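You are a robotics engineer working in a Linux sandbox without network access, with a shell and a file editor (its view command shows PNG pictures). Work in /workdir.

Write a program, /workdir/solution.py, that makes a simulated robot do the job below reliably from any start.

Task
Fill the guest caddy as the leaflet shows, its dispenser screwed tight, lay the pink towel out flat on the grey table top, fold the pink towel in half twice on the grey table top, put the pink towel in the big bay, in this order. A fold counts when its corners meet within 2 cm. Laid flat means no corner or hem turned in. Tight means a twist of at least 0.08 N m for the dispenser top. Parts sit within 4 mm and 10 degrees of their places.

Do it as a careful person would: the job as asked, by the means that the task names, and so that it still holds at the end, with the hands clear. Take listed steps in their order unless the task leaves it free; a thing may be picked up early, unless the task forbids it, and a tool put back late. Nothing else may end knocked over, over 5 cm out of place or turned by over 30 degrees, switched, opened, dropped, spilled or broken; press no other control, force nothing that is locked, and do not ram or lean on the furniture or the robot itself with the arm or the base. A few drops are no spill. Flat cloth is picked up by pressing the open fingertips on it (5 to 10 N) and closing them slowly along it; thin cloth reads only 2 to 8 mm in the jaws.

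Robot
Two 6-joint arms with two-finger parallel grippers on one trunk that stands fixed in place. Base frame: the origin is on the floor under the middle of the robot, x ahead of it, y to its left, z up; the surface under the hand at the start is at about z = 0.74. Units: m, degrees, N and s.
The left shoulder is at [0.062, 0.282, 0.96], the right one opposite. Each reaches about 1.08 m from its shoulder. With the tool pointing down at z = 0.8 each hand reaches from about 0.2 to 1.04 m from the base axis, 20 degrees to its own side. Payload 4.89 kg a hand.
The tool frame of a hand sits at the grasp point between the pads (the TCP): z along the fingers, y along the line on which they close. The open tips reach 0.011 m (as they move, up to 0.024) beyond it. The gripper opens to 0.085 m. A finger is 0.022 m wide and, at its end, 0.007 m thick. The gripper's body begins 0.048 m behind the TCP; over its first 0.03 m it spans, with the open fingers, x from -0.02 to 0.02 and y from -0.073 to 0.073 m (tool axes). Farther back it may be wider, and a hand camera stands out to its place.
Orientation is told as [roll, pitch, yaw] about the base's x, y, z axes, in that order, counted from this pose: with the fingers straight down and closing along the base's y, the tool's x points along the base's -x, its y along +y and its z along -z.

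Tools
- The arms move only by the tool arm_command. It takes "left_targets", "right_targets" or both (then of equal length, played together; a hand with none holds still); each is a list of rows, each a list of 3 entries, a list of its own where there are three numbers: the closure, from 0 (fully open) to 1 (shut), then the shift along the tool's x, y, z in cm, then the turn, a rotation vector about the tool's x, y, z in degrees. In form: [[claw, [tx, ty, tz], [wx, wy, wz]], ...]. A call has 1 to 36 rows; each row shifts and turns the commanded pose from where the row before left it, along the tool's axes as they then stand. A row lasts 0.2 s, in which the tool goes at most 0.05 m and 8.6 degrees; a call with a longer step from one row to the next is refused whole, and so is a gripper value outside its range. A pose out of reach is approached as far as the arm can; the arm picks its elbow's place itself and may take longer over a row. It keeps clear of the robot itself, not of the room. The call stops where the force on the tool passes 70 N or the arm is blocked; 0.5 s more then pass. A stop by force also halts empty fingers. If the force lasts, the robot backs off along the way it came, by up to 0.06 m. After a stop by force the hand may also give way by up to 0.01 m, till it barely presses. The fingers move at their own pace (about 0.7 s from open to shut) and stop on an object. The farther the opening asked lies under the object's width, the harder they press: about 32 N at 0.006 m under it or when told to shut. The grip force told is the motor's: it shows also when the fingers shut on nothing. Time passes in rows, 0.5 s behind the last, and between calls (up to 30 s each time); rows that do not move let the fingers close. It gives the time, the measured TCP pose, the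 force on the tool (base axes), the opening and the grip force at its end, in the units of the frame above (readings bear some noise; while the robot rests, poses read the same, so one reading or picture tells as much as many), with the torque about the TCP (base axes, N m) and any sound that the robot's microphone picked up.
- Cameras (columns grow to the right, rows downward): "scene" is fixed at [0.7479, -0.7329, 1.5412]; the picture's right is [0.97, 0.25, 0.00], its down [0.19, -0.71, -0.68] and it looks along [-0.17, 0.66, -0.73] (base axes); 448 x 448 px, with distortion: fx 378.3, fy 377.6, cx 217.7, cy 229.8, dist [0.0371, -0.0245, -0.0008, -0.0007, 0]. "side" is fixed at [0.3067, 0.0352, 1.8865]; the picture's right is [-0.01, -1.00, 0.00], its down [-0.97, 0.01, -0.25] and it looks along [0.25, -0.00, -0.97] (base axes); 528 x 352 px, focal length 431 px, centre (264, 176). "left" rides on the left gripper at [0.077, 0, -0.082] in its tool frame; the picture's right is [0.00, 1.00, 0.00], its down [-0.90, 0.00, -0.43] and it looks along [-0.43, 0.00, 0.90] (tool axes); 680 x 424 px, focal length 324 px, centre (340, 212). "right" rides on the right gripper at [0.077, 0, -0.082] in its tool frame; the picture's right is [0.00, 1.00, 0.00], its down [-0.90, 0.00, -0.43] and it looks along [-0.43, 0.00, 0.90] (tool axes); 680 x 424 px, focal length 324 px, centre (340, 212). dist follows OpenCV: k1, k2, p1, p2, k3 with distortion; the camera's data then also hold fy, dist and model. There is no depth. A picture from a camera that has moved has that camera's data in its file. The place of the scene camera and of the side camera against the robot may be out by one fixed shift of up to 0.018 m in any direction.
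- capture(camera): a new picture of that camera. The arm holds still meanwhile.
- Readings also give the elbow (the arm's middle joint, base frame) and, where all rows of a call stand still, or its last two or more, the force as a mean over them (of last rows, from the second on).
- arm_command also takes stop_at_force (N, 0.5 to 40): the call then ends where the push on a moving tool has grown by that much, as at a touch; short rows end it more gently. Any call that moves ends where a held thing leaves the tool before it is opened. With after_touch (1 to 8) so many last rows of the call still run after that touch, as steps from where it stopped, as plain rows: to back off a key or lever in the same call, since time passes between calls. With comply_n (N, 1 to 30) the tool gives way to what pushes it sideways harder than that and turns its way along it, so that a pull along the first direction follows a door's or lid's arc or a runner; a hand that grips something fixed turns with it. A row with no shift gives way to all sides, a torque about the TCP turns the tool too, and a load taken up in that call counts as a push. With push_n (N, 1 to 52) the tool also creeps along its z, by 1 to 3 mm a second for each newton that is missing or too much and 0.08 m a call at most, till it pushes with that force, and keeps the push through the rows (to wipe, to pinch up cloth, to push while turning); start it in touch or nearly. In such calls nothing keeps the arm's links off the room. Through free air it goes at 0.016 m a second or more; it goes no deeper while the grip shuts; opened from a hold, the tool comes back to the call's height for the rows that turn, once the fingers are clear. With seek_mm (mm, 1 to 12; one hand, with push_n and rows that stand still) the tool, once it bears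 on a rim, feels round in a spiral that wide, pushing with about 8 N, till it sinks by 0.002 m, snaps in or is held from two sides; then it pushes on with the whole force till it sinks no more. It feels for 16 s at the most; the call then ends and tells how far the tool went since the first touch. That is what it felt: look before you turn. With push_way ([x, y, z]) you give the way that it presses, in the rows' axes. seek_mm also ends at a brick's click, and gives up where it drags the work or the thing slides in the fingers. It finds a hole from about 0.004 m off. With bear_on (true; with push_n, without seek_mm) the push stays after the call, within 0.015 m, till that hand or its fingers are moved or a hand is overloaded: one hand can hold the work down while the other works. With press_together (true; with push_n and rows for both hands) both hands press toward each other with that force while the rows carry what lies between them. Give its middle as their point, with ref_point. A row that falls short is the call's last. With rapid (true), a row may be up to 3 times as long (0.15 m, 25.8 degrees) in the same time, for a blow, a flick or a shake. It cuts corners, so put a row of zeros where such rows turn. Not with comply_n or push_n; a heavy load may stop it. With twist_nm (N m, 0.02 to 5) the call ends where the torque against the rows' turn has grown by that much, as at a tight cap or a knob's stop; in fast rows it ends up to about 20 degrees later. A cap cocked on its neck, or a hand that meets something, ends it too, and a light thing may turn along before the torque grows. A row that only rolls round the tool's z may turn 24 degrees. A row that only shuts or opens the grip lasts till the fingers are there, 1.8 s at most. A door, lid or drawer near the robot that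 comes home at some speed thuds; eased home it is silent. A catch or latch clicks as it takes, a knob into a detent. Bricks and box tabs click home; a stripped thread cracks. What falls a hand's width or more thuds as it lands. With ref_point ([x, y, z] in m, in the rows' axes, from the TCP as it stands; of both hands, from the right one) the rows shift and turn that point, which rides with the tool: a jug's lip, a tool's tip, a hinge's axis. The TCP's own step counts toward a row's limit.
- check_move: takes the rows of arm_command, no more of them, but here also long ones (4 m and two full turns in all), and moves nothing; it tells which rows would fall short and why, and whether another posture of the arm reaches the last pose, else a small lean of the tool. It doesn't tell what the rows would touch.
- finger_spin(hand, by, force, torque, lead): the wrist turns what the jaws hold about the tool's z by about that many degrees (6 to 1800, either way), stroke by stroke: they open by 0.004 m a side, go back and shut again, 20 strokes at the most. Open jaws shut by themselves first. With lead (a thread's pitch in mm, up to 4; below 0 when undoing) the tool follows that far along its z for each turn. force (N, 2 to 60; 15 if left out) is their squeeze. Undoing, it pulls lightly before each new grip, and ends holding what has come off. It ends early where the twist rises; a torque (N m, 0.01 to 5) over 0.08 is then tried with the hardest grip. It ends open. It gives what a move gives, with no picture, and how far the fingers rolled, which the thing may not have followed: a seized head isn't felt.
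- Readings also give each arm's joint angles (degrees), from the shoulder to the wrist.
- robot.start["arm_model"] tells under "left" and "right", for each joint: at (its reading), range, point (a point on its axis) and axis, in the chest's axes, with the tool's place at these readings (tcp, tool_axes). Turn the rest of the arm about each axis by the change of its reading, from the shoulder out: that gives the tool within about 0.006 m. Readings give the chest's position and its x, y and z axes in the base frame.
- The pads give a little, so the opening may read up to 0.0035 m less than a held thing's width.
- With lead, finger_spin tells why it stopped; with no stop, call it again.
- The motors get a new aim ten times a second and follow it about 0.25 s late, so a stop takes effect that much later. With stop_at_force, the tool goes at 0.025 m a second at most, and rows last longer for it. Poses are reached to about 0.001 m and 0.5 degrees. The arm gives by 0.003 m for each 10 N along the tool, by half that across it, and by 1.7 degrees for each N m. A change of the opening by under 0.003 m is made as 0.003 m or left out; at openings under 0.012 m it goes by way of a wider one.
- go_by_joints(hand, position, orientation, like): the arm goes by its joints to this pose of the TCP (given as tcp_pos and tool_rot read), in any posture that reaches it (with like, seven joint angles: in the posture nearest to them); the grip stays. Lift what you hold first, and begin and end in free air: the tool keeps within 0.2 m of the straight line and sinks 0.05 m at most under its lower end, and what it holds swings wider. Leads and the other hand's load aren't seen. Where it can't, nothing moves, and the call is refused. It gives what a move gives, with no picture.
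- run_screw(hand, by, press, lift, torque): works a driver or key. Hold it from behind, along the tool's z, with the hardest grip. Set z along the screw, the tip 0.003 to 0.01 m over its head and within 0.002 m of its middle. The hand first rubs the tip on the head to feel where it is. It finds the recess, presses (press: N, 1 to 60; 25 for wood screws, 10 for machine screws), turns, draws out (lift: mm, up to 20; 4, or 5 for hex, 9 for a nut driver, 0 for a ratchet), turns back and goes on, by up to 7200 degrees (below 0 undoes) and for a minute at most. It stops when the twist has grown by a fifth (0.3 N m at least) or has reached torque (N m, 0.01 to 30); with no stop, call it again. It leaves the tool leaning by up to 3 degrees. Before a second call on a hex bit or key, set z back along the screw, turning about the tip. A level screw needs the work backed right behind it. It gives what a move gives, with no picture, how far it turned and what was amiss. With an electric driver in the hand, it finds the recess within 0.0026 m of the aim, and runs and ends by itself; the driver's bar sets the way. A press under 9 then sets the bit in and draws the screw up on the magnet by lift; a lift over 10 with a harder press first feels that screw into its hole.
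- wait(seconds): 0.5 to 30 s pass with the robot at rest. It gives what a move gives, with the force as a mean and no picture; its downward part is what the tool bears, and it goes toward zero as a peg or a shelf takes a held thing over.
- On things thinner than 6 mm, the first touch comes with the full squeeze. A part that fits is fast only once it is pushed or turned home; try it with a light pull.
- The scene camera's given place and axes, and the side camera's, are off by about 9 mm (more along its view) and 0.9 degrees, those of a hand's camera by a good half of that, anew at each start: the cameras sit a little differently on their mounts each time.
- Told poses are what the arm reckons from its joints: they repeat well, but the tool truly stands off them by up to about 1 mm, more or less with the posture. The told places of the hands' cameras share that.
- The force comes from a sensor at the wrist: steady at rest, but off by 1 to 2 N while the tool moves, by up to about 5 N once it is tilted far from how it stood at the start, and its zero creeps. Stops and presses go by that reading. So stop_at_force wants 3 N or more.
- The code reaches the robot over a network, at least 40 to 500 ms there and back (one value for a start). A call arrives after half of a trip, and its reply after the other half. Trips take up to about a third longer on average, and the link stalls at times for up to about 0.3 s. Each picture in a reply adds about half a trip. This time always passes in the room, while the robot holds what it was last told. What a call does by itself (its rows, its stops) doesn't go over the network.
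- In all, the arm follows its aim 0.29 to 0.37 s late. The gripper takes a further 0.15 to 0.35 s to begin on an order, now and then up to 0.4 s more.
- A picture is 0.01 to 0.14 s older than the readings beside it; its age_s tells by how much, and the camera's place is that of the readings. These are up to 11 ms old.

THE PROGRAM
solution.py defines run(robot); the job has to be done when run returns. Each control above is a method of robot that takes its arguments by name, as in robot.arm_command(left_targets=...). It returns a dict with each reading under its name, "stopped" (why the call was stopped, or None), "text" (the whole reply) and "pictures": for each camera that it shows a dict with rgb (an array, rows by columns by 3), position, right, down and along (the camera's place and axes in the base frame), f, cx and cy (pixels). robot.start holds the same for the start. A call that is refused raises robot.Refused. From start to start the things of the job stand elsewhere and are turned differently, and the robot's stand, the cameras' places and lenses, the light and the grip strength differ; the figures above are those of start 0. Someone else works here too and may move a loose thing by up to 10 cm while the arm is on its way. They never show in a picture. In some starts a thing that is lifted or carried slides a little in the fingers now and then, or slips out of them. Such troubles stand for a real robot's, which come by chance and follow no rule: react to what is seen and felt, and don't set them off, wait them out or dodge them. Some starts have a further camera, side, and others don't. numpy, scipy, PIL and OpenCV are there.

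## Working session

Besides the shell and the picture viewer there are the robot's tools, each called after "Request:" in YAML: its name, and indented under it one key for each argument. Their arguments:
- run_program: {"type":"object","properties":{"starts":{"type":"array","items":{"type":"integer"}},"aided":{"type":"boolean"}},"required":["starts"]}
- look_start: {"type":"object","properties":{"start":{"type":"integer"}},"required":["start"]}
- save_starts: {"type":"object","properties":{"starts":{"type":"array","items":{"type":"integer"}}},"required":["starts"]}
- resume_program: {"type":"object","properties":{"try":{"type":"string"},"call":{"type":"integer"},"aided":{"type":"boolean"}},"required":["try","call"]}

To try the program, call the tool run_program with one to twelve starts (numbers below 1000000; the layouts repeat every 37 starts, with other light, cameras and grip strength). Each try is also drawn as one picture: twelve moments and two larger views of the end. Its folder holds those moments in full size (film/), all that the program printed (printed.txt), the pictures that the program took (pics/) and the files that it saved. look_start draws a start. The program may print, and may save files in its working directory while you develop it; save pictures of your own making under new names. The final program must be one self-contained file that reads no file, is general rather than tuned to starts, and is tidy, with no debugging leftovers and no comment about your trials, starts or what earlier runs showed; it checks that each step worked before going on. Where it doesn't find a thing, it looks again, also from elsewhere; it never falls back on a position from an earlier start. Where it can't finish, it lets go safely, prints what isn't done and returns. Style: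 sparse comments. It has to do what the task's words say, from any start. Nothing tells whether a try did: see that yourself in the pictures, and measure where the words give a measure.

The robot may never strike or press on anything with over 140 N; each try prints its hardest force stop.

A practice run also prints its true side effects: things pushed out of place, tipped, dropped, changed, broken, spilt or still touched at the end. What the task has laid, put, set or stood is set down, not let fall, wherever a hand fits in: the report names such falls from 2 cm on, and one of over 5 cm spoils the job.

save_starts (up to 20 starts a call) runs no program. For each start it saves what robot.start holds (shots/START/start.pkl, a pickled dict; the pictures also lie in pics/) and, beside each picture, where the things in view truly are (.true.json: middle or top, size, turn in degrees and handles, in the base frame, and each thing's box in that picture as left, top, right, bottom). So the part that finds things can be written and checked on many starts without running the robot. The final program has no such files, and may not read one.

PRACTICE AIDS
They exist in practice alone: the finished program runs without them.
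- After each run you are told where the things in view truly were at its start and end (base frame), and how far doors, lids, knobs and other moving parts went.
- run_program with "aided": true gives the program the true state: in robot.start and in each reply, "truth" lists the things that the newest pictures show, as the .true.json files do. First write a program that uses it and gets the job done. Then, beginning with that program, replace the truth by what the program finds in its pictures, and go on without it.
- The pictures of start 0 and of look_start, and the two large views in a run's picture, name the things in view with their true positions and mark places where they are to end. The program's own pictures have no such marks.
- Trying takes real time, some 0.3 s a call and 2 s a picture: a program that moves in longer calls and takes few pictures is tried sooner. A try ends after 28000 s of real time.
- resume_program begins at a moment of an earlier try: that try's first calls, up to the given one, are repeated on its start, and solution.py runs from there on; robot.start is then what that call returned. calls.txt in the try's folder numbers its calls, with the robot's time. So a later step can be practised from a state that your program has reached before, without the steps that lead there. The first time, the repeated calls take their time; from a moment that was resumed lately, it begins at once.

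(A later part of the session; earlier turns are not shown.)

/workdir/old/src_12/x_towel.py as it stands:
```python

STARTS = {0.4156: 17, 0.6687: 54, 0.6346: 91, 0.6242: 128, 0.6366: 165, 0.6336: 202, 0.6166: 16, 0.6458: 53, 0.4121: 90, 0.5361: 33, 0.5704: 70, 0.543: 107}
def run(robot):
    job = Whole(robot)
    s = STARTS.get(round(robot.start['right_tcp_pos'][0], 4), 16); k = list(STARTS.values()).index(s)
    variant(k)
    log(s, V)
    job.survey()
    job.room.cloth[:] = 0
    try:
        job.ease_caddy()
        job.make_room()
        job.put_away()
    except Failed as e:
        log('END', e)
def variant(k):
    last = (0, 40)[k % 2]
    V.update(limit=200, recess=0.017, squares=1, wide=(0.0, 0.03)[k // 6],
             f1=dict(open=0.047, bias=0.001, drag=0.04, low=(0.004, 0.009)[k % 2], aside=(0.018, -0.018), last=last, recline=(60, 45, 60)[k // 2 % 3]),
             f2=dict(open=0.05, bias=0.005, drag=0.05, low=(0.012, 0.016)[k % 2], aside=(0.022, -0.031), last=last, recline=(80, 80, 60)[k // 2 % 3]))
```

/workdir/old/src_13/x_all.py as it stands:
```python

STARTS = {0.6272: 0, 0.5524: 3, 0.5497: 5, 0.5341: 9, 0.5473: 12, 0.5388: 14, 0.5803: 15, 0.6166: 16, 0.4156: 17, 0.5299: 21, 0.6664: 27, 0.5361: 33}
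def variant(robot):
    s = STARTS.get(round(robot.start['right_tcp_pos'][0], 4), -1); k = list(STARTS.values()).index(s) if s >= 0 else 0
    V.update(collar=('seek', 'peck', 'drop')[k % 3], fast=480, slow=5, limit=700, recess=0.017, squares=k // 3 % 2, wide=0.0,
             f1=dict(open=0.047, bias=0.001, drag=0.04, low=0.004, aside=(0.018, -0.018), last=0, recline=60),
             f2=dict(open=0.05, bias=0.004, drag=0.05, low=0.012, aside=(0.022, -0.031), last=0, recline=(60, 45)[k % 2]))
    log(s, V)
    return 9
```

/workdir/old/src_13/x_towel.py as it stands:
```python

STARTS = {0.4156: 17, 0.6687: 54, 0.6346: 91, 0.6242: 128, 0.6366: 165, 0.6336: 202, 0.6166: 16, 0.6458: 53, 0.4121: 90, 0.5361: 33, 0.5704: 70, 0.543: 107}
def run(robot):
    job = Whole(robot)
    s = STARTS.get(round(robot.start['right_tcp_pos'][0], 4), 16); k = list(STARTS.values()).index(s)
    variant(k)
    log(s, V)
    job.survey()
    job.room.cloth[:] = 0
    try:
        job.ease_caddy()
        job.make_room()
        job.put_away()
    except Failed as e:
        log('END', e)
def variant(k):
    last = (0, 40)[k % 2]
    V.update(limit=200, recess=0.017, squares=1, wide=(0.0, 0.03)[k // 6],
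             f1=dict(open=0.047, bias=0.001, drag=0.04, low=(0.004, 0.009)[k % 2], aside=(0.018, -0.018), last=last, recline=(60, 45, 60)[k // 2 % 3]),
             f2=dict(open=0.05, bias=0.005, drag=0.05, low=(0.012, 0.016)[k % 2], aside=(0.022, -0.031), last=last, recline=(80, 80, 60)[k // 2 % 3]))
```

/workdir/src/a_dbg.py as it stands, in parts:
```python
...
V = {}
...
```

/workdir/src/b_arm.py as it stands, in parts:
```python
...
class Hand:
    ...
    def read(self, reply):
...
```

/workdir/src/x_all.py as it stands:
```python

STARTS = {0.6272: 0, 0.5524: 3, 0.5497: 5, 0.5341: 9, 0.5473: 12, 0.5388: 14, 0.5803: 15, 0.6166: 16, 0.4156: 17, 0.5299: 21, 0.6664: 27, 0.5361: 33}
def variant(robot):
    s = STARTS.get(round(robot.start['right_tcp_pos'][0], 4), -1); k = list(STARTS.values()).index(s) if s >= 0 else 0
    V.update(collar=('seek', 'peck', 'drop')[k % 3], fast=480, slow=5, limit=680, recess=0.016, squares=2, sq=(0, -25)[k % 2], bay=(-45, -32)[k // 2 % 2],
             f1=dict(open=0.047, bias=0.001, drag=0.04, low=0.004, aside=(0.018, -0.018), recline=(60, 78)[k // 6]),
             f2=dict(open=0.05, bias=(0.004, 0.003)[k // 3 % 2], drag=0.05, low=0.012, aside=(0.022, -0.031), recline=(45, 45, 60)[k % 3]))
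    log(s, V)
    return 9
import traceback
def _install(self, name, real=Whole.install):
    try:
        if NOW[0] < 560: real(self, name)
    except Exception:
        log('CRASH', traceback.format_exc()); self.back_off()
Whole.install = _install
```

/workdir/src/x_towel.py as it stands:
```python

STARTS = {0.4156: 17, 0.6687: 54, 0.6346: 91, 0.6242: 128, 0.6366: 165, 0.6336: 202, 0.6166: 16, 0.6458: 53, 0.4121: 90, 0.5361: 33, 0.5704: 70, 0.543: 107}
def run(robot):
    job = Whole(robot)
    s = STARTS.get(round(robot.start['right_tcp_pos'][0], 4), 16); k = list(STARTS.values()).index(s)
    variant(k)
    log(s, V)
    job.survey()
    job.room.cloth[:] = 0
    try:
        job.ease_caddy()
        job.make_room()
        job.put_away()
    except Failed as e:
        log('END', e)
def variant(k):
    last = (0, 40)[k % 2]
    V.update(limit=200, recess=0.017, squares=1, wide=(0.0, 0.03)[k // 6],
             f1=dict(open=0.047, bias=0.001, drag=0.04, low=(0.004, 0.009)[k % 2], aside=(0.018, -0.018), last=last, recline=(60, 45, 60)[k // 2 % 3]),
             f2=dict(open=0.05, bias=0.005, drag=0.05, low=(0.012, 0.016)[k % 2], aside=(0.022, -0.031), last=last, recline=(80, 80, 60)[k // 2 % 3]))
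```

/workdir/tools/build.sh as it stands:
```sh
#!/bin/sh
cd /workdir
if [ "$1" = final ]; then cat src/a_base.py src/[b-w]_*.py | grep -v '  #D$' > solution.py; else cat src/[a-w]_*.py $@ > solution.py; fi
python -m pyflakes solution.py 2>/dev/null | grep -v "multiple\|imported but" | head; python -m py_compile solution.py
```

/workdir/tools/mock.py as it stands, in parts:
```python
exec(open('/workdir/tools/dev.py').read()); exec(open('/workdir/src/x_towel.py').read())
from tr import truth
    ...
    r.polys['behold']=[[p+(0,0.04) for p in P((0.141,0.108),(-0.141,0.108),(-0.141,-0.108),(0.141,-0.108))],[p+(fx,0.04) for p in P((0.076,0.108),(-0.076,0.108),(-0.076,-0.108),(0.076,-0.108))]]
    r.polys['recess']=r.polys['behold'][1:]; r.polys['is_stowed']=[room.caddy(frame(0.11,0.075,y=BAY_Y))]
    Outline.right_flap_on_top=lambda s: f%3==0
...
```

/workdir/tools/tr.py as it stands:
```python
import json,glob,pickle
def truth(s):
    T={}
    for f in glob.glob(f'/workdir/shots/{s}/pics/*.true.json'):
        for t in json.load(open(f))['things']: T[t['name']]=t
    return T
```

```bash
cd /workdir && python - <<'E'
s=open('tools/mock.py').read()
s=s.replace("exec(open('/workdir/src/x_towel.py').read())","exec(open('/workdir/src/x_all.py').read())").replace("    variant(k)\n","    STARTS=dict([(-i,-i-2) for i in range(k)]+[(round(r.start['right_tcp_pos'][0],4),s)]); variant(r); V['squares']=1; V['recess']=-1\n")
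open('tools/mock.py','w').write(s)
E
(python tools/mock.py "[(9,1),(14,7),(17,9)]" f > /tmp/a.txt 2>&1 & python tools/mock.py "[(16,5),(33,8),(0,1)]" f > /tmp/b.txt 2>&1; wait); cat /tmp/a.txt /tmp/b.txt | cut -c1-220
```

```text
start 9 [ 0.373 -0.16   0.74 ] 0.215 0.553 [-0.395  0.075]
    pair 0.763 0.070 False -0/-12/t0/r60 -0/12/t0/r60
    pair 0.408 0.042 False -90/-0/t0/r45 90/0/t0/r45
Traceback (most recent call last):
  File "/workdir/tools/mock.py", line 68, in <module>
    try: J.put_away()
         ~~~~~~~~~~^^
  File "/workdir/src/i_fold.py", line 155, in put_away
    self.views(self.left, towel.box()[0](*(towel.box()[1] - 0.02), 0.01), 0.22, (0,))  #D
    ~~~~~~~~~~^^^^^^^^^^^^^^^^^^^^^^^^^^^^^^^^^^^^^^^^^^^^^^^^^^^^^^^^^^^^^^^^^^^^^^^
  File "/workdir/src/f_job.py", line 70, in views
    views.append(self.look(hand))
                 ~~~~~~~~~^^^^^^
  File "/workdir/src/f_job.py", line 22, in look
    reply = self.robot.capture(camera=hand.side)
  File "/workdir/tools/mock.py", line 42, in capture
    q=(np.array([at(p,CLOTH) for p in self.poly()])-cam.p)@cam.R; uv=q[:,:2]/q[:,2:]*323.7+[339.5,211.5]
                                      ~~~~~~~~~^^
TypeError: 'NoneType' object is not iterable
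start 16 [ 0.46 -0.16  0.74] 0.265 0.64 [-0.395  0.075]
    pair 0.395 0.051 False -0/-12/t0/r60 -0/0/t0/r60
    pair 0.453 0.042 False -90/-0/t0/r60 90/0/t0/r60
Traceback (most recent call last):
  File "/workdir/tools/mock.py", line 68, in <module>
    try: J.put_away()
         ~~~~~~~~~~^^
  File "/workdir/src/i_fold.py", line 155, in put_away
    self.views(self.left, towel.box()[0](*(towel.box()[1] - 0.02), 0.01), 0.22, (0,))  #D
    ~~~~~~~~~~^^^^^^^^^^^^^^^^^^^^^^^^^^^^^^^^^^^^^^^^^^^^^^^^^^^^^^^^^^^^^^^^^^^^^^^
  File "/workdir/src/f_job.py", line 70, in views
    views.append(self.look(hand))
                 ~~~~~~~~~^^^^^^
  File "/workdir/src/f_job.py", line 22, in look
    reply = self.robot.capture(camera=hand.side)
  File "/workdir/tools/mock.py", line 42, in capture
    q=(np.array([at(p,CLOTH) for p in self.poly()])-cam.p)@cam.R; uv=q[:,:2]/q[:,2:]*323.7+[339.5,211.5]
                                      ~~~~~~~~~^^
TypeError: 'NoneType' object is not iterable
```

```bash
cd /workdir && sed -i "s/r.polys\['recess'\]=/r.polys['views']=r.polys['recess']=/" tools/mock.py && (python tools/mock.py "[(9,1),(14,7),(17,9)]" f > /tmp/a.txt 2>&1 & python tools/mock.py "[(16,5),(33,8),(0,1)]" f > /tmp/b.txt 2>&1; wait); cat /tmp/a.txt /tmp/b.txt | cut -c1-220
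```

```text
start 9 [ 0.373 -0.16   0.74 ] 0.215 0.553 [-0.395  0.075]
    pair 0.763 0.070 False -0/-12/t0/r60 -0/12/t0/r60
    pair 0.408 0.042 False -90/-0/t0/r45 90/0/t0/r45
    pair 0.740 0.090 True -90/-12/t22/r-25 90/0/t22/r-25
    pair 2.058 0.054 True 90/-24/t22/r-45 90/0/t22/r-45
  time 180.99999999999997 calls 56 9
start 14 [ 0.444 -0.16   0.74 ] 0.215 0.624 [-0.395  0.075]
    pair 1.333 0.049 False -0/-12/t0/r78 -0/12/t0/r66
    pair 0.473 0.042 False -90/-0/t0/r45 90/0/t0/r45
    pair 0.787 0.090 True -90/-12/t22/r-25 90/0/t22/r-25
    pair 1.523 0.051 True 90/-12/t22/r-32 90/12/t22/r-32
  time 180.79999999999998 calls 56 9
Traceback (most recent call last):
  File "/workdir/tools/mock.py", line 54, in <module>
    t=T['caddy leaflet']; room.leaflet=Pose(at(t['centre'],.74),rz(t['yaw']+90))@Pose([-.0965,0,0])
      ~^^^^^^^^^^^^^^^^^
KeyError: 'caddy leaflet'
start 16 [ 0.46 -0.16  0.74] 0.265 0.64 [-0.395  0.075]
    pair 0.395 0.051 False -0/-12/t0/r60 -0/0/t0/r60
    pair 0.453 0.042 False -90/-0/t0/r60 90/0/t0/r60
    pair 0.763 0.090 True -90/-12/t22/r-25 90/0/t22/r-25
    pair 1.404 0.052 True 90/-12/t22/r-45 90/12/t22/r-45
  time 181.39999999999998 calls 56 9
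start 33 [ 0.586 -0.111  0.74 ] 0.415 0.766 [-0.346  0.124]
    pair 1.291 0.071 False -0/-12/t0/r78 -0/12/t0/r66
    pair 0.519 0.042 False -90/-0/t0/r60 90/0/t0/r60
    pair 0.782 0.090 True -90/-12/t22/r0 90/0/t22/r0
    pair 1.411 0.050 True 90/-12/t22/r-45 90/12/t22/r-45
  time 181.2 calls 56 9
start 0 [ 0.542 -0.16   0.74 ] 0.315 0.769 [-0.395  0.075]
    pair 0.379 0.059 False -0/-0/t0/r60 -0/12/t0/r60
    pair 0.450 0.042 False -90/-0/t0/r45 90/0/t0/r45
    pair 0.734 0.090 True -90/-12/t22/r-25 90/0/t22/r-25
    pair 1.349 0.051 True 90/-12/t22/r-45 90/12/t22/r-45
  time 181.79999999999998 calls 56 9
```

```bash
cd /workdir && tools/build.sh src/x_all.py
```

```text
(no output)
```

Request:
run_program:
  starts: [0,3,5,9,12,14,15,16,17,21,27,33]
  aided: true

```text
start 0: the program ran to its end; ended at 668 s after 301 calls; force stops 0; side effects: none; picture: runs/028_start0/film.png
truly, at the start (base frame, m): square dispenser bottle middle [0.683, -0.376, 0.785], turned -3.0 degrees; round guest jar middle [0.5, -0.495, 0.779], turned 90.0 degrees; wooden jar lid middle [0.505, -0.405, 0.763], turned 90.0 degrees; oblong soap holder middle [0.647, -0.462, 0.76], turned 67.0 degrees; yellow guest soap middle [0.636, -0.219, 0.755], turned 144.0 degrees; dispenser top middle [0.429, -0.339, 0.762], turned -3.0 degrees; pink towel middle [0.484, -0.15, 0.76], its own corners [[0.505, -0.271, 0.745], [0.561, -0.171, 0.749], [0.618, -0.049, 0.743], [0.467, -0.234, 0.793]], 30% lying open; grey table top top [0.695, -0.1, 0.74], turned -90.0 degrees; big bay top [0.495, 0.136, 0.746], turned -90.0 degrees; guest caddy middle [0.495, 0.18, 0.755], turned -90.0 degrees; guest set board middle [0.495, -0.45, 0.782], turned -90.0 degrees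; caddy leaflet middle [0.873, -0.052, 0.873], turned -87.0 degrees
truly, at the end (base frame, m): square dispenser bottle middle [0.592, 0.311, 0.791], turned 1.0 degrees; round guest jar middle [0.511, 0.31, 0.776], turned 90.0 degrees; wooden jar lid middle [0.511, 0.31, 0.813], turned 91.0 degrees; oblong soap holder middle [0.419, 0.31, 0.757], turned 90.0 degrees; yellow guest soap middle [0.421, 0.309, 0.765], turned 89.0 degrees; dispenser top middle [0.589, 0.319, 0.817], turned -164.0 degrees; pink towel middle [0.497, 0.198, 0.762], its own corners [[0.586, 0.127, 0.76], [0.591, 0.136, 0.755], [0.583, 0.118, 0.749], [0.594, 0.138, 0.769]], 24% lying open; grey table top top [0.695, -0.1, 0.74], turned -90.0 degrees; big bay top [0.496, 0.169, 0.746], turned -90.0 degrees; guest set board middle [0.495, -0.481, 0.782], turned -90.0 degrees; guest caddy middle [0.496, 0.213, 0.755], turned -90.0 degrees; blue t-shirt middle [0.683, -0.706, 0.772], its own corners (two of the hem, then the upper outer ends) [[0.604, -0.71, 0.741], [0.676, -0.702, 0.741], [0.732, -0.804, 0.741], [0.628, -0.629, 0.741]], the middle of its top edge [0.767, -0.729, 0.745], 21% lying open

start 3: the program ran to its end; ended at 956 s after 599 calls; force stops 0; side effects: none; picture: runs/028_start3/film.png
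truly, at the start (base frame, m): square dispenser bottle middle [0.474, -0.17, 0.787], turned 63.0 degrees; round guest jar middle [0.45, -0.395, 0.779], turned 90.0 degrees; wooden jar lid middle [0.484, -0.314, 0.763], turned -150.0 degrees; oblong soap holder middle [0.301, -0.343, 0.76], turned -48.0 degrees; yellow guest soap middle [0.373, -0.507, 0.755], turned 85.0 degrees; dispenser top middle [0.61, -0.242, 0.762], turned 163.0 degrees; pink towel middle [0.467, -0.028, 0.76], its own corners [[0.491, -0.149, 0.741], [0.563, -0.017, 0.757], [0.592, 0.078, 0.745], [0.445, -0.114, 0.8]], 31% lying open; grey table top top [0.645, 0.0, 0.74], turned -90.0 degrees; big bay top [0.445, 0.236, 0.746], turned -90.0 degrees; caddy leaflet middle [0.776, 0.045, 0.873], turned -84.0 degrees; guest caddy middle [0.445, 0.28, 0.755], turned -90.0 degrees; guest set board middle [0.445, -0.35, 0.782], turned -90.0 degrees
truly, at the end (base frame, m): square dispenser bottle middle [0.54, 0.413, 0.791], turned 90.0 degrees; round guest jar middle [0.46, 0.412, 0.776], turned 94.0 degrees; wooden jar lid middle [0.46, 0.413, 0.813], turned -148.0 degrees; oblong soap holder middle [0.368, 0.412, 0.757], turned -90.0 degrees; yellow guest soap middle [0.444, 0.26, 0.776], turned 90.0 degrees; dispenser top middle [0.39, 0.264, 0.758], turned 157.0 degrees; pink towel middle [0.467, -0.028, 0.76], its own corners [[0.491, -0.149, 0.745], [0.563, -0.017, 0.757], [0.592, 0.078, 0.745], [0.445, -0.114, 0.8]], 31% lying open; grey table top top [0.645, 0.0, 0.74], turned -90.0 degrees; big bay top [0.445, 0.27, 0.746], turned -90.0 degrees; guest set board middle [0.445, -0.38, 0.782], turned -90.0 degrees; guest caddy middle [0.445, 0.314, 0.755], turned -90.0 degrees; blue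 t-shirt middle [0.633, -0.606, 0.772], its own corners (two of the hem, then the upper outer ends) [[0.554, -0.61, 0.741], [0.626, -0.602, 0.741], [0.682, -0.704, 0.741], [0.578, -0.529, 0.741]], the middle of its top edge [0.717, -0.629, 0.745], 21% lying open
pump: no way to take it
pump: no way to take it
pump: no way to take it
pump: no way to take it
pump: no way to take it
pump: no way to take it
pump: no way to take it
pump: no way to take it
pump: no way to take it
pump: no way to take it
pump: no way to take it
holder: it does not go into its place
soap: it is no longer there
soap: it is no longer there
soap: it is no longer there
soap: it is no longer there
soap: it is no longer there
soap: it is no longer there
soap: it is not to be seen
soap: it is no longer there
soap: it is not to be seen
soap: it is not to be seen
soap: it is not to be seen
Stopped: the towel is not folded and in the bay. Not done: lay out, fold and stow the towel.

start 5: the program ran to its end; ended at 709 s after 307 calls; force stops 0; side effects: none; picture: runs/028_start5/film.png
truly, at the start (base frame, m): square dispenser bottle middle [0.618, -0.211, 0.785], turned -141.0 degrees; round guest jar middle [0.55, -0.445, 0.779], turned 90.0 degrees; wooden jar lid middle [0.555, -0.355, 0.763], turned 90.0 degrees; oblong soap holder middle [0.453, -0.509, 0.756], turned 84.0 degrees; yellow guest soap middle [0.41, -0.37, 0.764], turned 78.0 degrees; dispenser top middle [0.518, -0.278, 0.754], turned 80.0 degrees; pink towel middle [0.521, -0.069, 0.759], its own corners [[0.555, -0.187, 0.746], [0.603, -0.087, 0.747], [0.64, 0.054, 0.743], [0.516, -0.153, 0.796]], 31% lying open; grey table top top [0.745, -0.05, 0.74], turned -90.0 degrees; big bay top [0.545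, 0.186, 0.746], turned -90.0 degrees; guest caddy middle [0.545, 0.23, 0.755], turned -90.0 degrees; caddy leaflet middle [0.868, -0.033, 0.873], turned -82.0 degrees; guest set board middle [0.545, -0.4, 0.782], turned -90.0 degrees
truly, at the end (base frame, m): square dispenser bottle middle [0.644, 0.372, 0.791], turned 178.0 degrees; round guest jar middle [0.562, 0.374, 0.776], turned 88.0 degrees; wooden jar lid middle [0.563, 0.374, 0.813], turned 88.0 degrees; oblong soap holder middle [0.471, 0.377, 0.757], turned 88.0 degrees; yellow guest soap middle [0.471, 0.377, 0.765], turned 87.0 degrees; dispenser top middle [0.639, 0.379, 0.817], turned -144.0 degrees; pink towel middle [0.509, -0.086, 0.748], its own corners [[0.438, -0.328, 0.743], [0.693, -0.219, 0.743], [0.505, 0.136, 0.773], [0.554, 0.022, 0.761]], 72% lying open; grey table top top [0.745, -0.05, 0.74], turned -90.0 degrees; big bay top [0.544, 0.234, 0.746], turned -92.0 degrees; guest set board middle [0.545, -0.431, 0.782], turned -90.0 degrees; guest caddy middle [0.545, 0.278, 0.755], turned -92.0 degrees; blue t-shirt middle [0.733, -0.656, 0.772], its own corners (two of the hem, then the upper outer ends) [[0.654, -0.66, 0.741], [0.726, -0.652, 0.741], [0.782, -0.754, 0.741], [0.678, -0.579, 0.741]], the middle of its top edge [0.817, -0.679, 0.745], 21% lying open
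towel: the towel is not to be seen
Stopped: the towel is not folded and in the bay. Not done: lay out, fold and stow the towel.

start 9: the program ran to its end; ended at 697 s after 322 calls; force stops 0; side effects: none; picture: runs/028_start9/film.png
truly, at the start (base frame, m): square dispenser bottle middle [0.591, -0.493, 0.785], turned 59.0 degrees; round guest jar middle [0.4, -0.495, 0.779], turned 90.0 degrees; wooden jar lid middle [0.408, -0.384, 0.763], turned 84.0 degrees; oblong soap holder middle [0.316, -0.568, 0.756], turned -152.0 degrees; yellow guest soap middle [0.381, -0.288, 0.755], turned 141.0 degrees; dispenser top middle [0.478, -0.574, 0.751], turned -127.0 degrees; pink towel middle [0.388, -0.124, 0.76], its own corners [[0.425, -0.242, 0.745], [0.47, -0.142, 0.748], [0.507, -0.001, 0.743], [0.369, -0.21, 0.781]], 29% lying open; grey table top top [0.595, -0.1, 0.74], turned -90.0 degrees; big bay top [0.395, 0.136, 0.746], turned -90.0 degrees; caddy leaflet middle [0.691, -0.079, 0.873], turned -102.0 degrees; guest caddy middle [0.395, 0.18, 0.755], turned -90.0 degrees; guest set board middle [0.395, -0.45, 0.782], turned -90.0 degrees
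truly, at the end (base frame, m): square dispenser bottle middle [0.489, 0.31, 0.791], turned 88.0 degrees; round guest jar middle [0.409, 0.31, 0.776], turned 89.0 degrees; wooden jar lid middle [0.409, 0.31, 0.813], turned 84.0 degrees; oblong soap holder middle [0.319, 0.311, 0.757], turned -90.0 degrees; yellow guest soap middle [0.32, 0.311, 0.765], turned 90.0 degrees; dispenser top middle [0.49, 0.318, 0.817], turned 175.0 degrees; pink towel middle [0.35, -0.162, 0.746], its own corners [[0.489, -0.359, 0.743], [0.264, -0.365, 0.743], [0.258, 0.039, 0.743], [0.487, 0.039, 0.743]], 90% lying open; grey table top top [0.595, -0.1, 0.74], turned -90.0 degrees; big bay top [0.395, 0.169, 0.746], turned -90.0 degrees; guest set board middle [0.395, -0.48, 0.782], turned -90.0 degrees; blue t-shirt middle [0.583, -0.706, 0.772], its own corners (two of the hem, then the upper outer ends) [[0.504, -0.71, 0.741], [0.576, -0.702, 0.741], [0.632, -0.804, 0.741], [0.528, -0.629, 0.741]], the middle of its top edge [0.667, -0.729, 0.745], 21% lying open; guest caddy middle [0.395, 0.213, 0.755], turned -90.0 degrees
pump: the grip missed
pump: the grip missed
Stopped: the towel is not folded and in the bay. Not done: lay out, fold and stow the towel.

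start 12: the program ran to its end; ended at 689 s after 310 calls; force stops 0; side effects: none; picture: runs/028_start12/film.png
truly, at the start (base frame, m): square dispenser bottle middle [0.274, -0.206, 0.785], turned -99.0 degrees; round guest jar middle [0.405, -0.447, 0.779], turned 90.0 degrees; wooden jar lid middle [0.375, -0.367, 0.763], turned -56.0 degrees; oblong soap holder middle [0.301, -0.519, 0.757], turned -149.0 degrees; yellow guest soap middle [0.536, -0.492, 0.763], turned 63.0 degrees; dispenser top middle [0.522, -0.337, 0.774], turned 132.0 degrees; pink towel middle [0.44, -0.176, 0.758], its own corners [[0.48, -0.292, 0.745], [0.525, -0.189, 0.749], [0.542, -0.036, 0.746], [0.445, -0.259, 0.798]], 32% lying open; grey table top top [0.595, -0.05, 0.74], turned -90.0 degrees; big bay top [0.395, 0.186, 0.746], turned -90.0 degrees; caddy leaflet middle [0.752, -0.09, 0.873], turned -96.0 degrees; guest caddy middle [0.395, 0.23, 0.755], turned -90.0 degrees
truly, at the end (base frame, m): square dispenser bottle middle [0.489, 0.359, 0.791], turned -89.0 degrees; round guest jar middle [0.409, 0.359, 0.776], turned 90.0 degrees; wooden jar lid middle [0.408, 0.359, 0.813], turned -57.0 degrees; oblong soap holder middle [0.319, 0.359, 0.757], turned -90.0 degrees; yellow guest soap middle [0.535, -0.522, 0.763], turned 64.0 degrees; dispenser top middle [0.485, 0.366, 0.817], turned -149.0 degrees; pink towel middle [0.444, -0.106, 0.745], its own corners [[0.612, -0.266, 0.746], [0.412, -0.284, 0.743], [0.299, 0.096, 0.743], [0.575, 0.084, 0.744]], 85% lying open; grey table top top [0.595, -0.05, 0.74], turned -90.0 degrees; big bay top [0.395, 0.217, 0.746], turned -90.0 degrees; guest set board middle [0.398, -0.431, 0.782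], turned -90.0 degrees; blue t-shirt middle [0.583, -0.656, 0.772], its own corners (two of the hem, then the upper outer ends) [[0.504, -0.66, 0.741], [0.576, -0.652, 0.741], [0.632, -0.754, 0.741], [0.528, -0.579, 0.741]], the middle of its top edge [0.667, -0.679, 0.745], 21% lying open; guest caddy middle [0.395, 0.261, 0.755], turned -90.0 degrees
pump: the grip missed
pump: it does not go into its place
pump: the fingers met something on the way down
pump: it does not go into its place
pump: it does not go into its place
pump: it does not go into its place
pump: the grip missed
Stopped: the towel is not folded and in the bay. Not done: lay out, fold and stow the towel.

start 14: the program ran to its end; ended at 780 s after 313 calls; force stops 0; side effects: none; picture: runs/028_start14/film.png
truly, at the start (base frame, m): square dispenser bottle middle [0.519, -0.239, 0.785], turned -91.0 degrees; round guest jar middle [0.354, -0.487, 0.779], turned -88.0 degrees; wooden jar lid middle [0.437, -0.409, 0.763], turned -136.0 degrees; oblong soap holder middle [0.558, -0.533, 0.76], turned 106.0 degrees; yellow guest soap middle [0.294, -0.6, 0.755], turned 130.0 degrees; dispenser top middle [0.566, -0.421, 0.762], turned 19.0 degrees; pink towel middle [0.361, -0.169, 0.759], its own corners [[0.413, -0.281, 0.745], [0.448, -0.177, 0.748], [0.457, -0.024, 0.745], [0.367, -0.254, 0.802]], 30% lying open; grey table top top [0.595, -0.1, 0.74], turned -90.0 degrees; big bay top [0.395, 0.136, 0.746], turned -90.0 degrees; caddy leaflet middle [0.724, -0.104, 0.873], turned -91.0 degrees; guest caddy middle [0.395, 0.18, 0.755], turned -90.0 degrees; guest set board middle [0.395, -0.45, 0.782], turned -90.0 degrees
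truly, at the end (base frame, m): square dispenser bottle middle [0.49, 0.312, 0.791], turned -89.0 degrees; round guest jar middle [0.408, 0.313, 0.776], turned -91.0 degrees; wooden jar lid middle [0.411, 0.313, 0.817], turned -133.0 degrees; oblong soap holder middle [0.319, 0.313, 0.757], turned 89.0 degrees; yellow guest soap middle [0.32, 0.313, 0.765], turned 89.0 degrees; dispenser top middle [0.495, 0.318, 0.817], turned 143.0 degrees; pink towel middle [0.398, 0.198, 0.762], its own corners [[0.494, 0.135, 0.761], [0.5, 0.146, 0.756], [0.504, 0.15, 0.749], [0.499, 0.14, 0.766]], 23% lying open; grey table top top [0.595, -0.1, 0.74], turned -90.0 degrees; big bay top [0.394, 0.171, 0.746], turned -90.0 degrees; guest set board middle [0.394, -0.481, 0.782], turned -91.0 degrees; blue t-shirt middle [0.583, -0.706, 0.772], its own corners (two of the hem, then the upper outer ends) [[0.504, -0.71, 0.741], [0.576, -0.702, 0.741], [0.632, -0.804, 0.741], [0.528, -0.629, 0.741]], the middle of its top edge [0.667, -0.729, 0.745], 21% lying open; guest caddy middle [0.395, 0.215, 0.755], turned -90.0 degrees

start 15: the program ran to its end; ended at 722 s after 315 calls; force stops 0; side effects: none; picture: runs/028_start15/film.png
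truly, at the start (base frame, m): square dispenser bottle middle [0.774, -0.26, 0.765], turned 51.0 degrees; round guest jar middle [0.607, -0.434, 0.779], turned 88.0 degrees; wooden jar lid middle [0.642, -0.331, 0.763], turned 149.0 degrees; oblong soap holder middle [0.472, -0.478, 0.759], turned 33.0 degrees; yellow guest soap middle [0.456, -0.321, 0.764], turned 37.0 degrees; dispenser top middle [0.54, -0.264, 0.762], turned -13.0 degrees; pink towel middle [0.641, -0.139, 0.761], its own corners [[0.694, -0.251, 0.746], [0.717, -0.133, 0.748], [0.725, 0.008, 0.745], [0.682, -0.224, 0.787]], 29% lying open; grey table top top [0.795, -0.05, 0.74], turned -90.0 degrees; big bay top [0.595, 0.186, 0.746], turned -90.0 degrees; guest caddy middle [0.595, 0.23, 0.755], turned -90.0 degrees; guest set board middle [0.603, -0.389, 0.782], turned -92.0 degrees; caddy leaflet middle [0.892, -0.01, 0.873], turned -96.0 degrees
truly, at the end (base frame, m): square dispenser bottle middle [0.688, 0.362, 0.791], turned 1.0 degrees; round guest jar middle [0.609, 0.362, 0.776], turned 85.0 degrees; wooden jar lid middle [0.608, 0.362, 0.813], turned 149.0 degrees; oblong soap holder middle [0.517, 0.362, 0.757], turned 90.0 degrees; yellow guest soap middle [0.519, 0.362, 0.765], turned 90.0 degrees; dispenser top middle [0.686, 0.37, 0.817], turned -159.0 degrees; pink towel middle [0.591, 0.249, 0.762], its own corners [[0.685, 0.181, 0.756], [0.69, 0.199, 0.755], [0.678, 0.168, 0.749], [0.691, 0.192, 0.766]], 23% lying open; grey table top top [0.795, -0.05, 0.74], turned -90.0 degrees; big bay top [0.595, 0.22, 0.746], turned -90.0 degrees; guest set board middle [0.606, -0.428, 0.782], turned -90.0 degrees; guest caddy middle [0.595, 0.264, 0.755], turned -90.0 degrees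; blue t-shirt middle [0.783, -0.656, 0.772], its own corners (two of the hem, then the upper outer ends) [[0.704, -0.66, 0.741], [0.776, -0.652, 0.741], [0.832, -0.754, 0.741], [0.728, -0.579, 0.741]], the middle of its top edge [0.867, -0.679, 0.745], 21% lying open

start 16: the program ran to its end; ended at 700 s after 289 calls; force stops 0; side effects: none; picture: runs/028_start16/film.png
truly, at the start (base frame, m): square dispenser bottle middle [0.677, -0.445, 0.785], turned -70.0 degrees; round guest jar middle [0.439, -0.494, 0.779], turned 90.0 degrees; wooden jar lid middle [0.48, -0.404, 0.763], turned -134.0 degrees; oblong soap holder middle [0.372, -0.62, 0.751], turned -75.0 degrees; yellow guest soap middle [0.342, -0.426, 0.764], turned -107.0 degrees; dispenser top middle [0.569, -0.371, 0.774], turned 16.0 degrees; pink towel middle [0.477, -0.157, 0.76], its own corners [[0.499, -0.278, 0.744], [0.577, -0.151, 0.759], [0.609, -0.058, 0.744], [0.458, -0.243, 0.797]], 31% lying open; grey table top top [0.645, -0.1, 0.74], turned -90.0 degrees; big bay top [0.445, 0.136, 0.746], turned -90.0 degrees; caddy leaflet middle [0.743, -0.09, 0.873], turned -88.0 degrees; guest caddy middle [0.445, 0.18, 0.755], turned -90.0 degrees; guest set board middle [0.434, -0.449, 0.782], turned -90.0 degrees
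truly, at the end (base frame, m): square dispenser bottle middle [0.541, 0.313, 0.791], turned -90.0 degrees; round guest jar middle [0.459, 0.312, 0.776], turned 88.0 degrees; wooden jar lid middle [0.46, 0.312, 0.813], turned -132.0 degrees; oblong soap holder middle [0.369, 0.313, 0.757], turned -91.0 degrees; yellow guest soap middle [0.37, 0.313, 0.765], turned -91.0 degrees; dispenser top middle [0.533, 0.315, 0.817], turned -105.0 degrees; pink towel middle [0.485, -0.112, 0.752], its own corners [[0.539, -0.011, 0.756], [0.572, -0.025, 0.743], [0.536, -0.01, 0.745], [0.52, -0.002, 0.764]], 29% lying open; grey table top top [0.645, -0.1, 0.74], turned -90.0 degrees; big bay top [0.445, 0.172, 0.746], turned -91.0 degrees; guest set board middle [0.432, -0.481, 0.782], turned -91.0 degrees; guest caddy middle [0.445, 0.216, 0.755], turned -91.0 degrees; blue t-shirt middle [0.633, -0.706, 0.772], its own corners (two of the hem, then the upper outer ends) [[0.554, -0.71, 0.741], [0.626, -0.702, 0.741], [0.682, -0.804, 0.741], [0.578, -0.629, 0.741]], the middle of its top edge [0.717, -0.729, 0.745], 21% lying open
towel: a layer is not in the jaws
Stopped: the towel is not folded and in the bay. Not done: lay out, fold and stow the towel.

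start 17: the program ran to its end; ended at 786 s after 357 calls; force stops 0; side effects: none; picture: runs/028_start17/film.png
truly, at the start (base frame, m): square dispenser bottle middle [0.724, -0.418, 0.765], turned -95.0 degrees; round guest jar middle [0.5, -0.495, 0.779], turned 90.0 degrees; wooden jar lid middle [0.505, -0.405, 0.763], turned 90.0 degrees; oblong soap holder middle [0.47, -0.654, 0.751], turned 77.0 degrees; yellow guest soap middle [0.37, -0.403, 0.764], turned -51.0 degrees; dispenser top middle [0.696, -0.515, 0.754], turned -3.0 degrees; pink towel middle [0.528, -0.225, 0.759], its own corners [[0.567, -0.34, 0.745], [0.612, -0.237, 0.751], [0.643, -0.104, 0.743], [0.534, -0.307, 0.8]], 30% lying open; grey table top top [0.695, -0.1, 0.74], turned -90.0 degrees; big bay top [0.495, 0.136, 0.746], turned -90.0 degrees; guest caddy middle [0.495, 0.18, 0.755], turned -90.0 degrees; guest set board middle [0.495, -0.45, 0.782], turned -90.0 degrees; blue t-shirt middle [0.683, -0.706, 0.772], its own corners (two of the hem, then the upper outer ends) [[0.604, -0.71, 0.741], [0.676, -0.702, 0.741], [0.732, -0.804, 0.741], [0.628, -0.629, 0.741]], the middle of its top edge [0.767, -0.729, 0.745], 21% lying open
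truly, at the end (base frame, m): square dispenser bottle middle [0.588, 0.309, 0.791], turned 1.0 degrees; round guest jar middle [0.51, 0.31, 0.776], turned 87.0 degrees; wooden jar lid middle [0.51, 0.31, 0.813], turned 87.0 degrees; oblong soap holder middle [0.418, 0.31, 0.757], turned 90.0 degrees; yellow guest soap middle [0.419, 0.31, 0.765], turned -91.0 degrees; dispenser top middle [0.589, 0.317, 0.817], turned 177.0 degrees; pink towel middle [0.502, 0.197, 0.762], its own corners [[0.6, 0.125, 0.759], [0.603, 0.139, 0.75], [0.591, 0.132, 0.749], [0.6, 0.144, 0.769]], 23% lying open; grey table top top [0.695, -0.1, 0.74], turned -90.0 degrees; big bay top [0.495, 0.169, 0.746], turned -90.0 degrees; guest set board middle [0.495, -0.481, 0.782], turned -90.0 degrees; guest caddy middle [0.495, 0.213, 0.755], turned -90.0 degrees; blue t-shirt middle [0.683, -0.706, 0.772], its own corners (two of the hem, then the upper outer ends) [[0.604, -0.71, 0.741], [0.676, -0.702, 0.741], [0.732, -0.804, 0.741], [0.628, -0.629, 0.741]], the middle of its top edge [0.767, -0.729, 0.745], 21% lying open
bottle: the grip missed
bottle: the grip missed
lid: it does not go into its place
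holder: it slipped from the fingers

start 21: the program ran to its end; ended at 720 s after 280 calls; force stops 0; side effects: none; picture: runs/028_start21/film.png
truly, at the start (base frame, m): square dispenser bottle middle [0.573, -0.569, 0.785], turned 24.0 degrees; round guest jar middle [0.5, -0.495, 0.779], turned 90.0 degrees; wooden jar lid middle [0.505, -0.405, 0.763], turned 90.0 degrees; oblong soap holder middle [0.467, -0.291, 0.751], turned 87.0 degrees; yellow guest soap middle [0.348, -0.569, 0.76], turned 145.0 degrees; dispenser top middle [0.59, -0.328, 0.762], turned 82.0 degrees; pink towel middle [0.555, -0.143, 0.758], its own corners [[0.595, -0.261, 0.745], [0.674, -0.131, 0.743], [0.686, -0.04, 0.745], [0.54, -0.23, 0.798]], 34% lying open; grey table top top [0.695, -0.1, 0.74], turned -90.0 degrees; big bay top [0.495, 0.136, 0.746], turned -90.0 degrees; guest caddy middle [0.495, 0.18, 0.755], turned -90.0 degrees; caddy leaflet middle [0.81, -0.138, 0.873], turned -77.0 degrees; guest set board middle [0.495, -0.45, 0.782], turned -90.0 degrees
truly, at the end (base frame, m): square dispenser bottle middle [0.588, 0.31, 0.791], turned -1.0 degrees; round guest jar middle [0.509, 0.31, 0.776], turned 90.0 degrees; wooden jar lid middle [0.509, 0.309, 0.813], turned 89.0 degrees; oblong soap holder middle [0.418, 0.31, 0.757], turned 90.0 degrees; yellow guest soap middle [0.42, 0.31, 0.765], turned 89.0 degrees; dispenser top middle [0.585, 0.317, 0.817], turned -159.0 degrees; pink towel middle [0.496, 0.194, 0.76], its own corners [[0.594, 0.13, 0.758], [0.592, 0.142, 0.755], [0.597, 0.145, 0.749], [0.597, 0.13, 0.769]], 23% lying open; grey table top top [0.695, -0.1, 0.74], turned -90.0 degrees; big bay top [0.495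, 0.169, 0.746], turned -90.0 degrees; guest set board middle [0.495, -0.482, 0.782], turned -90.0 degrees; guest caddy middle [0.495, 0.213, 0.755], turned -90.0 degrees; blue t-shirt middle [0.683, -0.706, 0.772], its own corners (two of the hem, then the upper outer ends) [[0.604, -0.71, 0.741], [0.676, -0.702, 0.741], [0.732, -0.804, 0.741], [0.628, -0.629, 0.741]], the middle of its top edge [0.767, -0.729, 0.745], 21% lying open

start 27: the program ran to its end; ended at 758 s after 362 calls; force stops 0; side effects: none; picture: runs/028_start27/film.png
truly, at the start (base frame, m): square dispenser bottle middle [0.615, -0.616, 0.768], turned -84.0 degrees; round guest jar middle [0.527, -0.498, 0.779], turned 93.0 degrees; wooden jar lid middle [0.528, -0.408, 0.763], turned 93.0 degrees; oblong soap holder middle [0.649, -0.349, 0.758], turned 30.0 degrees; yellow guest soap middle [0.344, -0.408, 0.761], turned -9.0 degrees; dispenser top middle [0.692, -0.511, 0.762], turned -54.0 degrees; pink towel middle [0.513, -0.234, 0.759], its own corners [[0.543, -0.357, 0.746], [0.634, -0.242, 0.743], [0.63, -0.112, 0.746], [0.504, -0.318, 0.795]], 33% lying open; grey table top top [0.695, -0.1, 0.74], turned -90.0 degrees; big bay top [0.495, 0.136, 0.746], turned -90.0 degrees; caddy leaflet middle [0.864, -0.122, 0.873], turned -96.0 degrees; guest caddy middle [0.495, 0.18, 0.755], turned -90.0 degrees; guest set board middle [0.52, -0.453, 0.782], turned -87.0 degrees
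truly, at the end (base frame, m): square dispenser bottle middle [0.615, -0.616, 0.768], turned -84.0 degrees; round guest jar middle [0.509, 0.308, 0.776], turned 92.0 degrees; wooden jar lid middle [0.51, 0.308, 0.813], turned 94.0 degrees; oblong soap holder middle [0.419, 0.309, 0.757], turned 89.0 degrees; yellow guest soap middle [0.42, 0.309, 0.765], turned -92.0 degrees; dispenser top middle [0.442, 0.178, 0.765], turned 120.0 degrees; pink towel middle [0.53, -0.174, 0.745], its own corners [[0.65, -0.379, 0.744], [0.375, -0.364, 0.746], [0.494, 0.005, 0.743], [0.654, 0.023, 0.743]], 86% lying open; grey table top top [0.695, -0.1, 0.74], turned -90.0 degrees; big bay top [0.495, 0.167, 0.746], turned -90.0 degrees; guest set board middle [0.517, -0.484, 0.782], turned -90.0 degrees; guest caddy middle [0.495, 0.211, 0.755], turned -90.0 degrees; blue t-shirt middle [0.683, -0.707, 0.771], its own corners (two of the hem, then the upper outer ends) [[0.604, -0.711, 0.741], [0.676, -0.702, 0.741], [0.732, -0.804, 0.741], [0.628, -0.637, 0.741]], the middle of its top edge [0.767, -0.729, 0.745], 20% lying open
bottle: the arm stopped on its way (stopped in row 14 (right hand): the arm was blocked (hand on something outside); the commanded pose is now the measured one)
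bottle: the arm stopped on its way (stopped in row 14 (right hand): the arm was blocked; the commanded pose is now the measured one)
bottle: the arm stopped on its way (stopped in row 14 (right hand): the arm was blocked (hand on something outside); the commanded pose is now the measured one)
bottle: the arm stopped on its way (stopped in row 14 (right hand): the arm was blocked (hand on something outside); the commanded pose is now the measured one)
bottle: the arm stopped on its way (stopped in row 14 (right hand): the arm was blocked; the commanded pose is now the measured one)
bottle: the arm stopped on its way (stopped in row 14 (right hand): the arm was blocked; the commanded pose is now the measured one)
bottle: the arm stopped on its way (stopped in row 14 (right hand): the arm was blocked; the commanded pose is now the measured one)
bottle: the arm stopped on its way (stopped in row 14 (right hand): the arm was blocked; the commanded pose is now the measured one)
bottle: the arm stopped on its way (stopped in row 14 (right hand): the arm was blocked (hand on something outside); the commanded pose is now the measured one)
bottle: the arm stopped on its way (stopped in row 14 (right hand): the arm was blocked; the commanded pose is now the measured one)
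bottle: the arm stopped on its way (stopped in row 14 (right hand): the arm was blocked; the commanded pose is now the measured one)
bottle: the arm stopped on its way (stopped in row 14 (right hand): the arm was blocked; the commanded pose is now the measured one)
pump: no way to take it
pump: no way to take it
pump: no way to take it
pump: no way to take it
pump: no way to take it
pump: no way to take it
pump: no way to take it
pump: no way to take it
pump: no way to take it
pump: no way to take it
pump: no way to take it
Stopped: the towel is not folded and in the bay. Not done: lay out, fold and stow the towel.

start 33: the program ran to its end; ended at 696 s after 308 calls; force stops 0; side effects: none; picture: runs/028_start33/film.png
truly, at the start (base frame, m): square dispenser bottle middle [0.522, -0.487, 0.794], turned 77.0 degrees; round guest jar middle [0.616, -0.445, 0.779], turned 93.0 degrees; wooden jar lid middle [0.616, -0.355, 0.763], turned 93.0 degrees; oblong soap holder middle [0.793, -0.347, 0.757], turned 65.0 degrees; yellow guest soap middle [0.698, -0.464, 0.764], turned -96.0 degrees; dispenser top middle [0.43, -0.325, 0.762], turned -155.0 degrees; pink towel middle [0.618, -0.184, 0.759], its own corners [[0.652, -0.306, 0.745], [0.736, -0.185, 0.743], [0.746, -0.079, 0.744], [0.601, -0.272, 0.794]], 32% lying open; grey table top top [0.795, -0.05, 0.74], turned -90.0 degrees; big bay top [0.595, 0.186, 0.746], turned -90.0 degrees; guest caddy middle [0.595, 0.23, 0.755], turned -90.0 degrees; guest set board middle [0.608, -0.401, 0.782], turned -87.0 degrees; caddy leaflet middle [0.907, -0.043, 0.873], turned -77.0 degrees
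truly, at the end (base frame, m): square dispenser bottle middle [0.691, 0.362, 0.791], turned 91.0 degrees; round guest jar middle [0.609, 0.36, 0.776], turned 93.0 degrees; wooden jar lid middle [0.609, 0.36, 0.813], turned 95.0 degrees; oblong soap holder middle [0.519, 0.361, 0.757], turned 90.0 degrees; yellow guest soap middle [0.52, 0.361, 0.765], turned -90.0 degrees; dispenser top middle [0.688, 0.37, 0.817], turned -162.0 degrees; pink towel middle [0.58, -0.107, 0.752], its own corners [[0.606, 0.059, 0.743], [0.628, -0.09, 0.743], [0.549, -0.136, 0.743], [0.561, 0.006, 0.743]], 42% lying open; grey table top top [0.795, -0.05, 0.74], turned -90.0 degrees; big bay top [0.596, 0.22, 0.746], turned -90.0 degrees; guest set board middle [0.605, -0.429, 0.782], turned -90.0 degrees; guest caddy middle [0.596, 0.264, 0.755], turned -90.0 degrees; blue t-shirt middle [0.783, -0.656, 0.772], its own corners (two of the hem, then the upper outer ends) [[0.704, -0.66, 0.741], [0.776, -0.652, 0.741], [0.832, -0.754, 0.741], [0.728, -0.579, 0.741]], the middle of its top edge [0.867, -0.679, 0.745], 21% lying open
pump: the fingers met something on the way down
towel: the towel is not to be seen
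towel: the towel was lost or caught (stopped in row 4 (left hand): the held thing left the tool; the commanded pose is now the measured one)
towel: what is held is no corner
Stopped: the towel is not folded and in the bay. Not done: lay out, fold and stow the towel.
```

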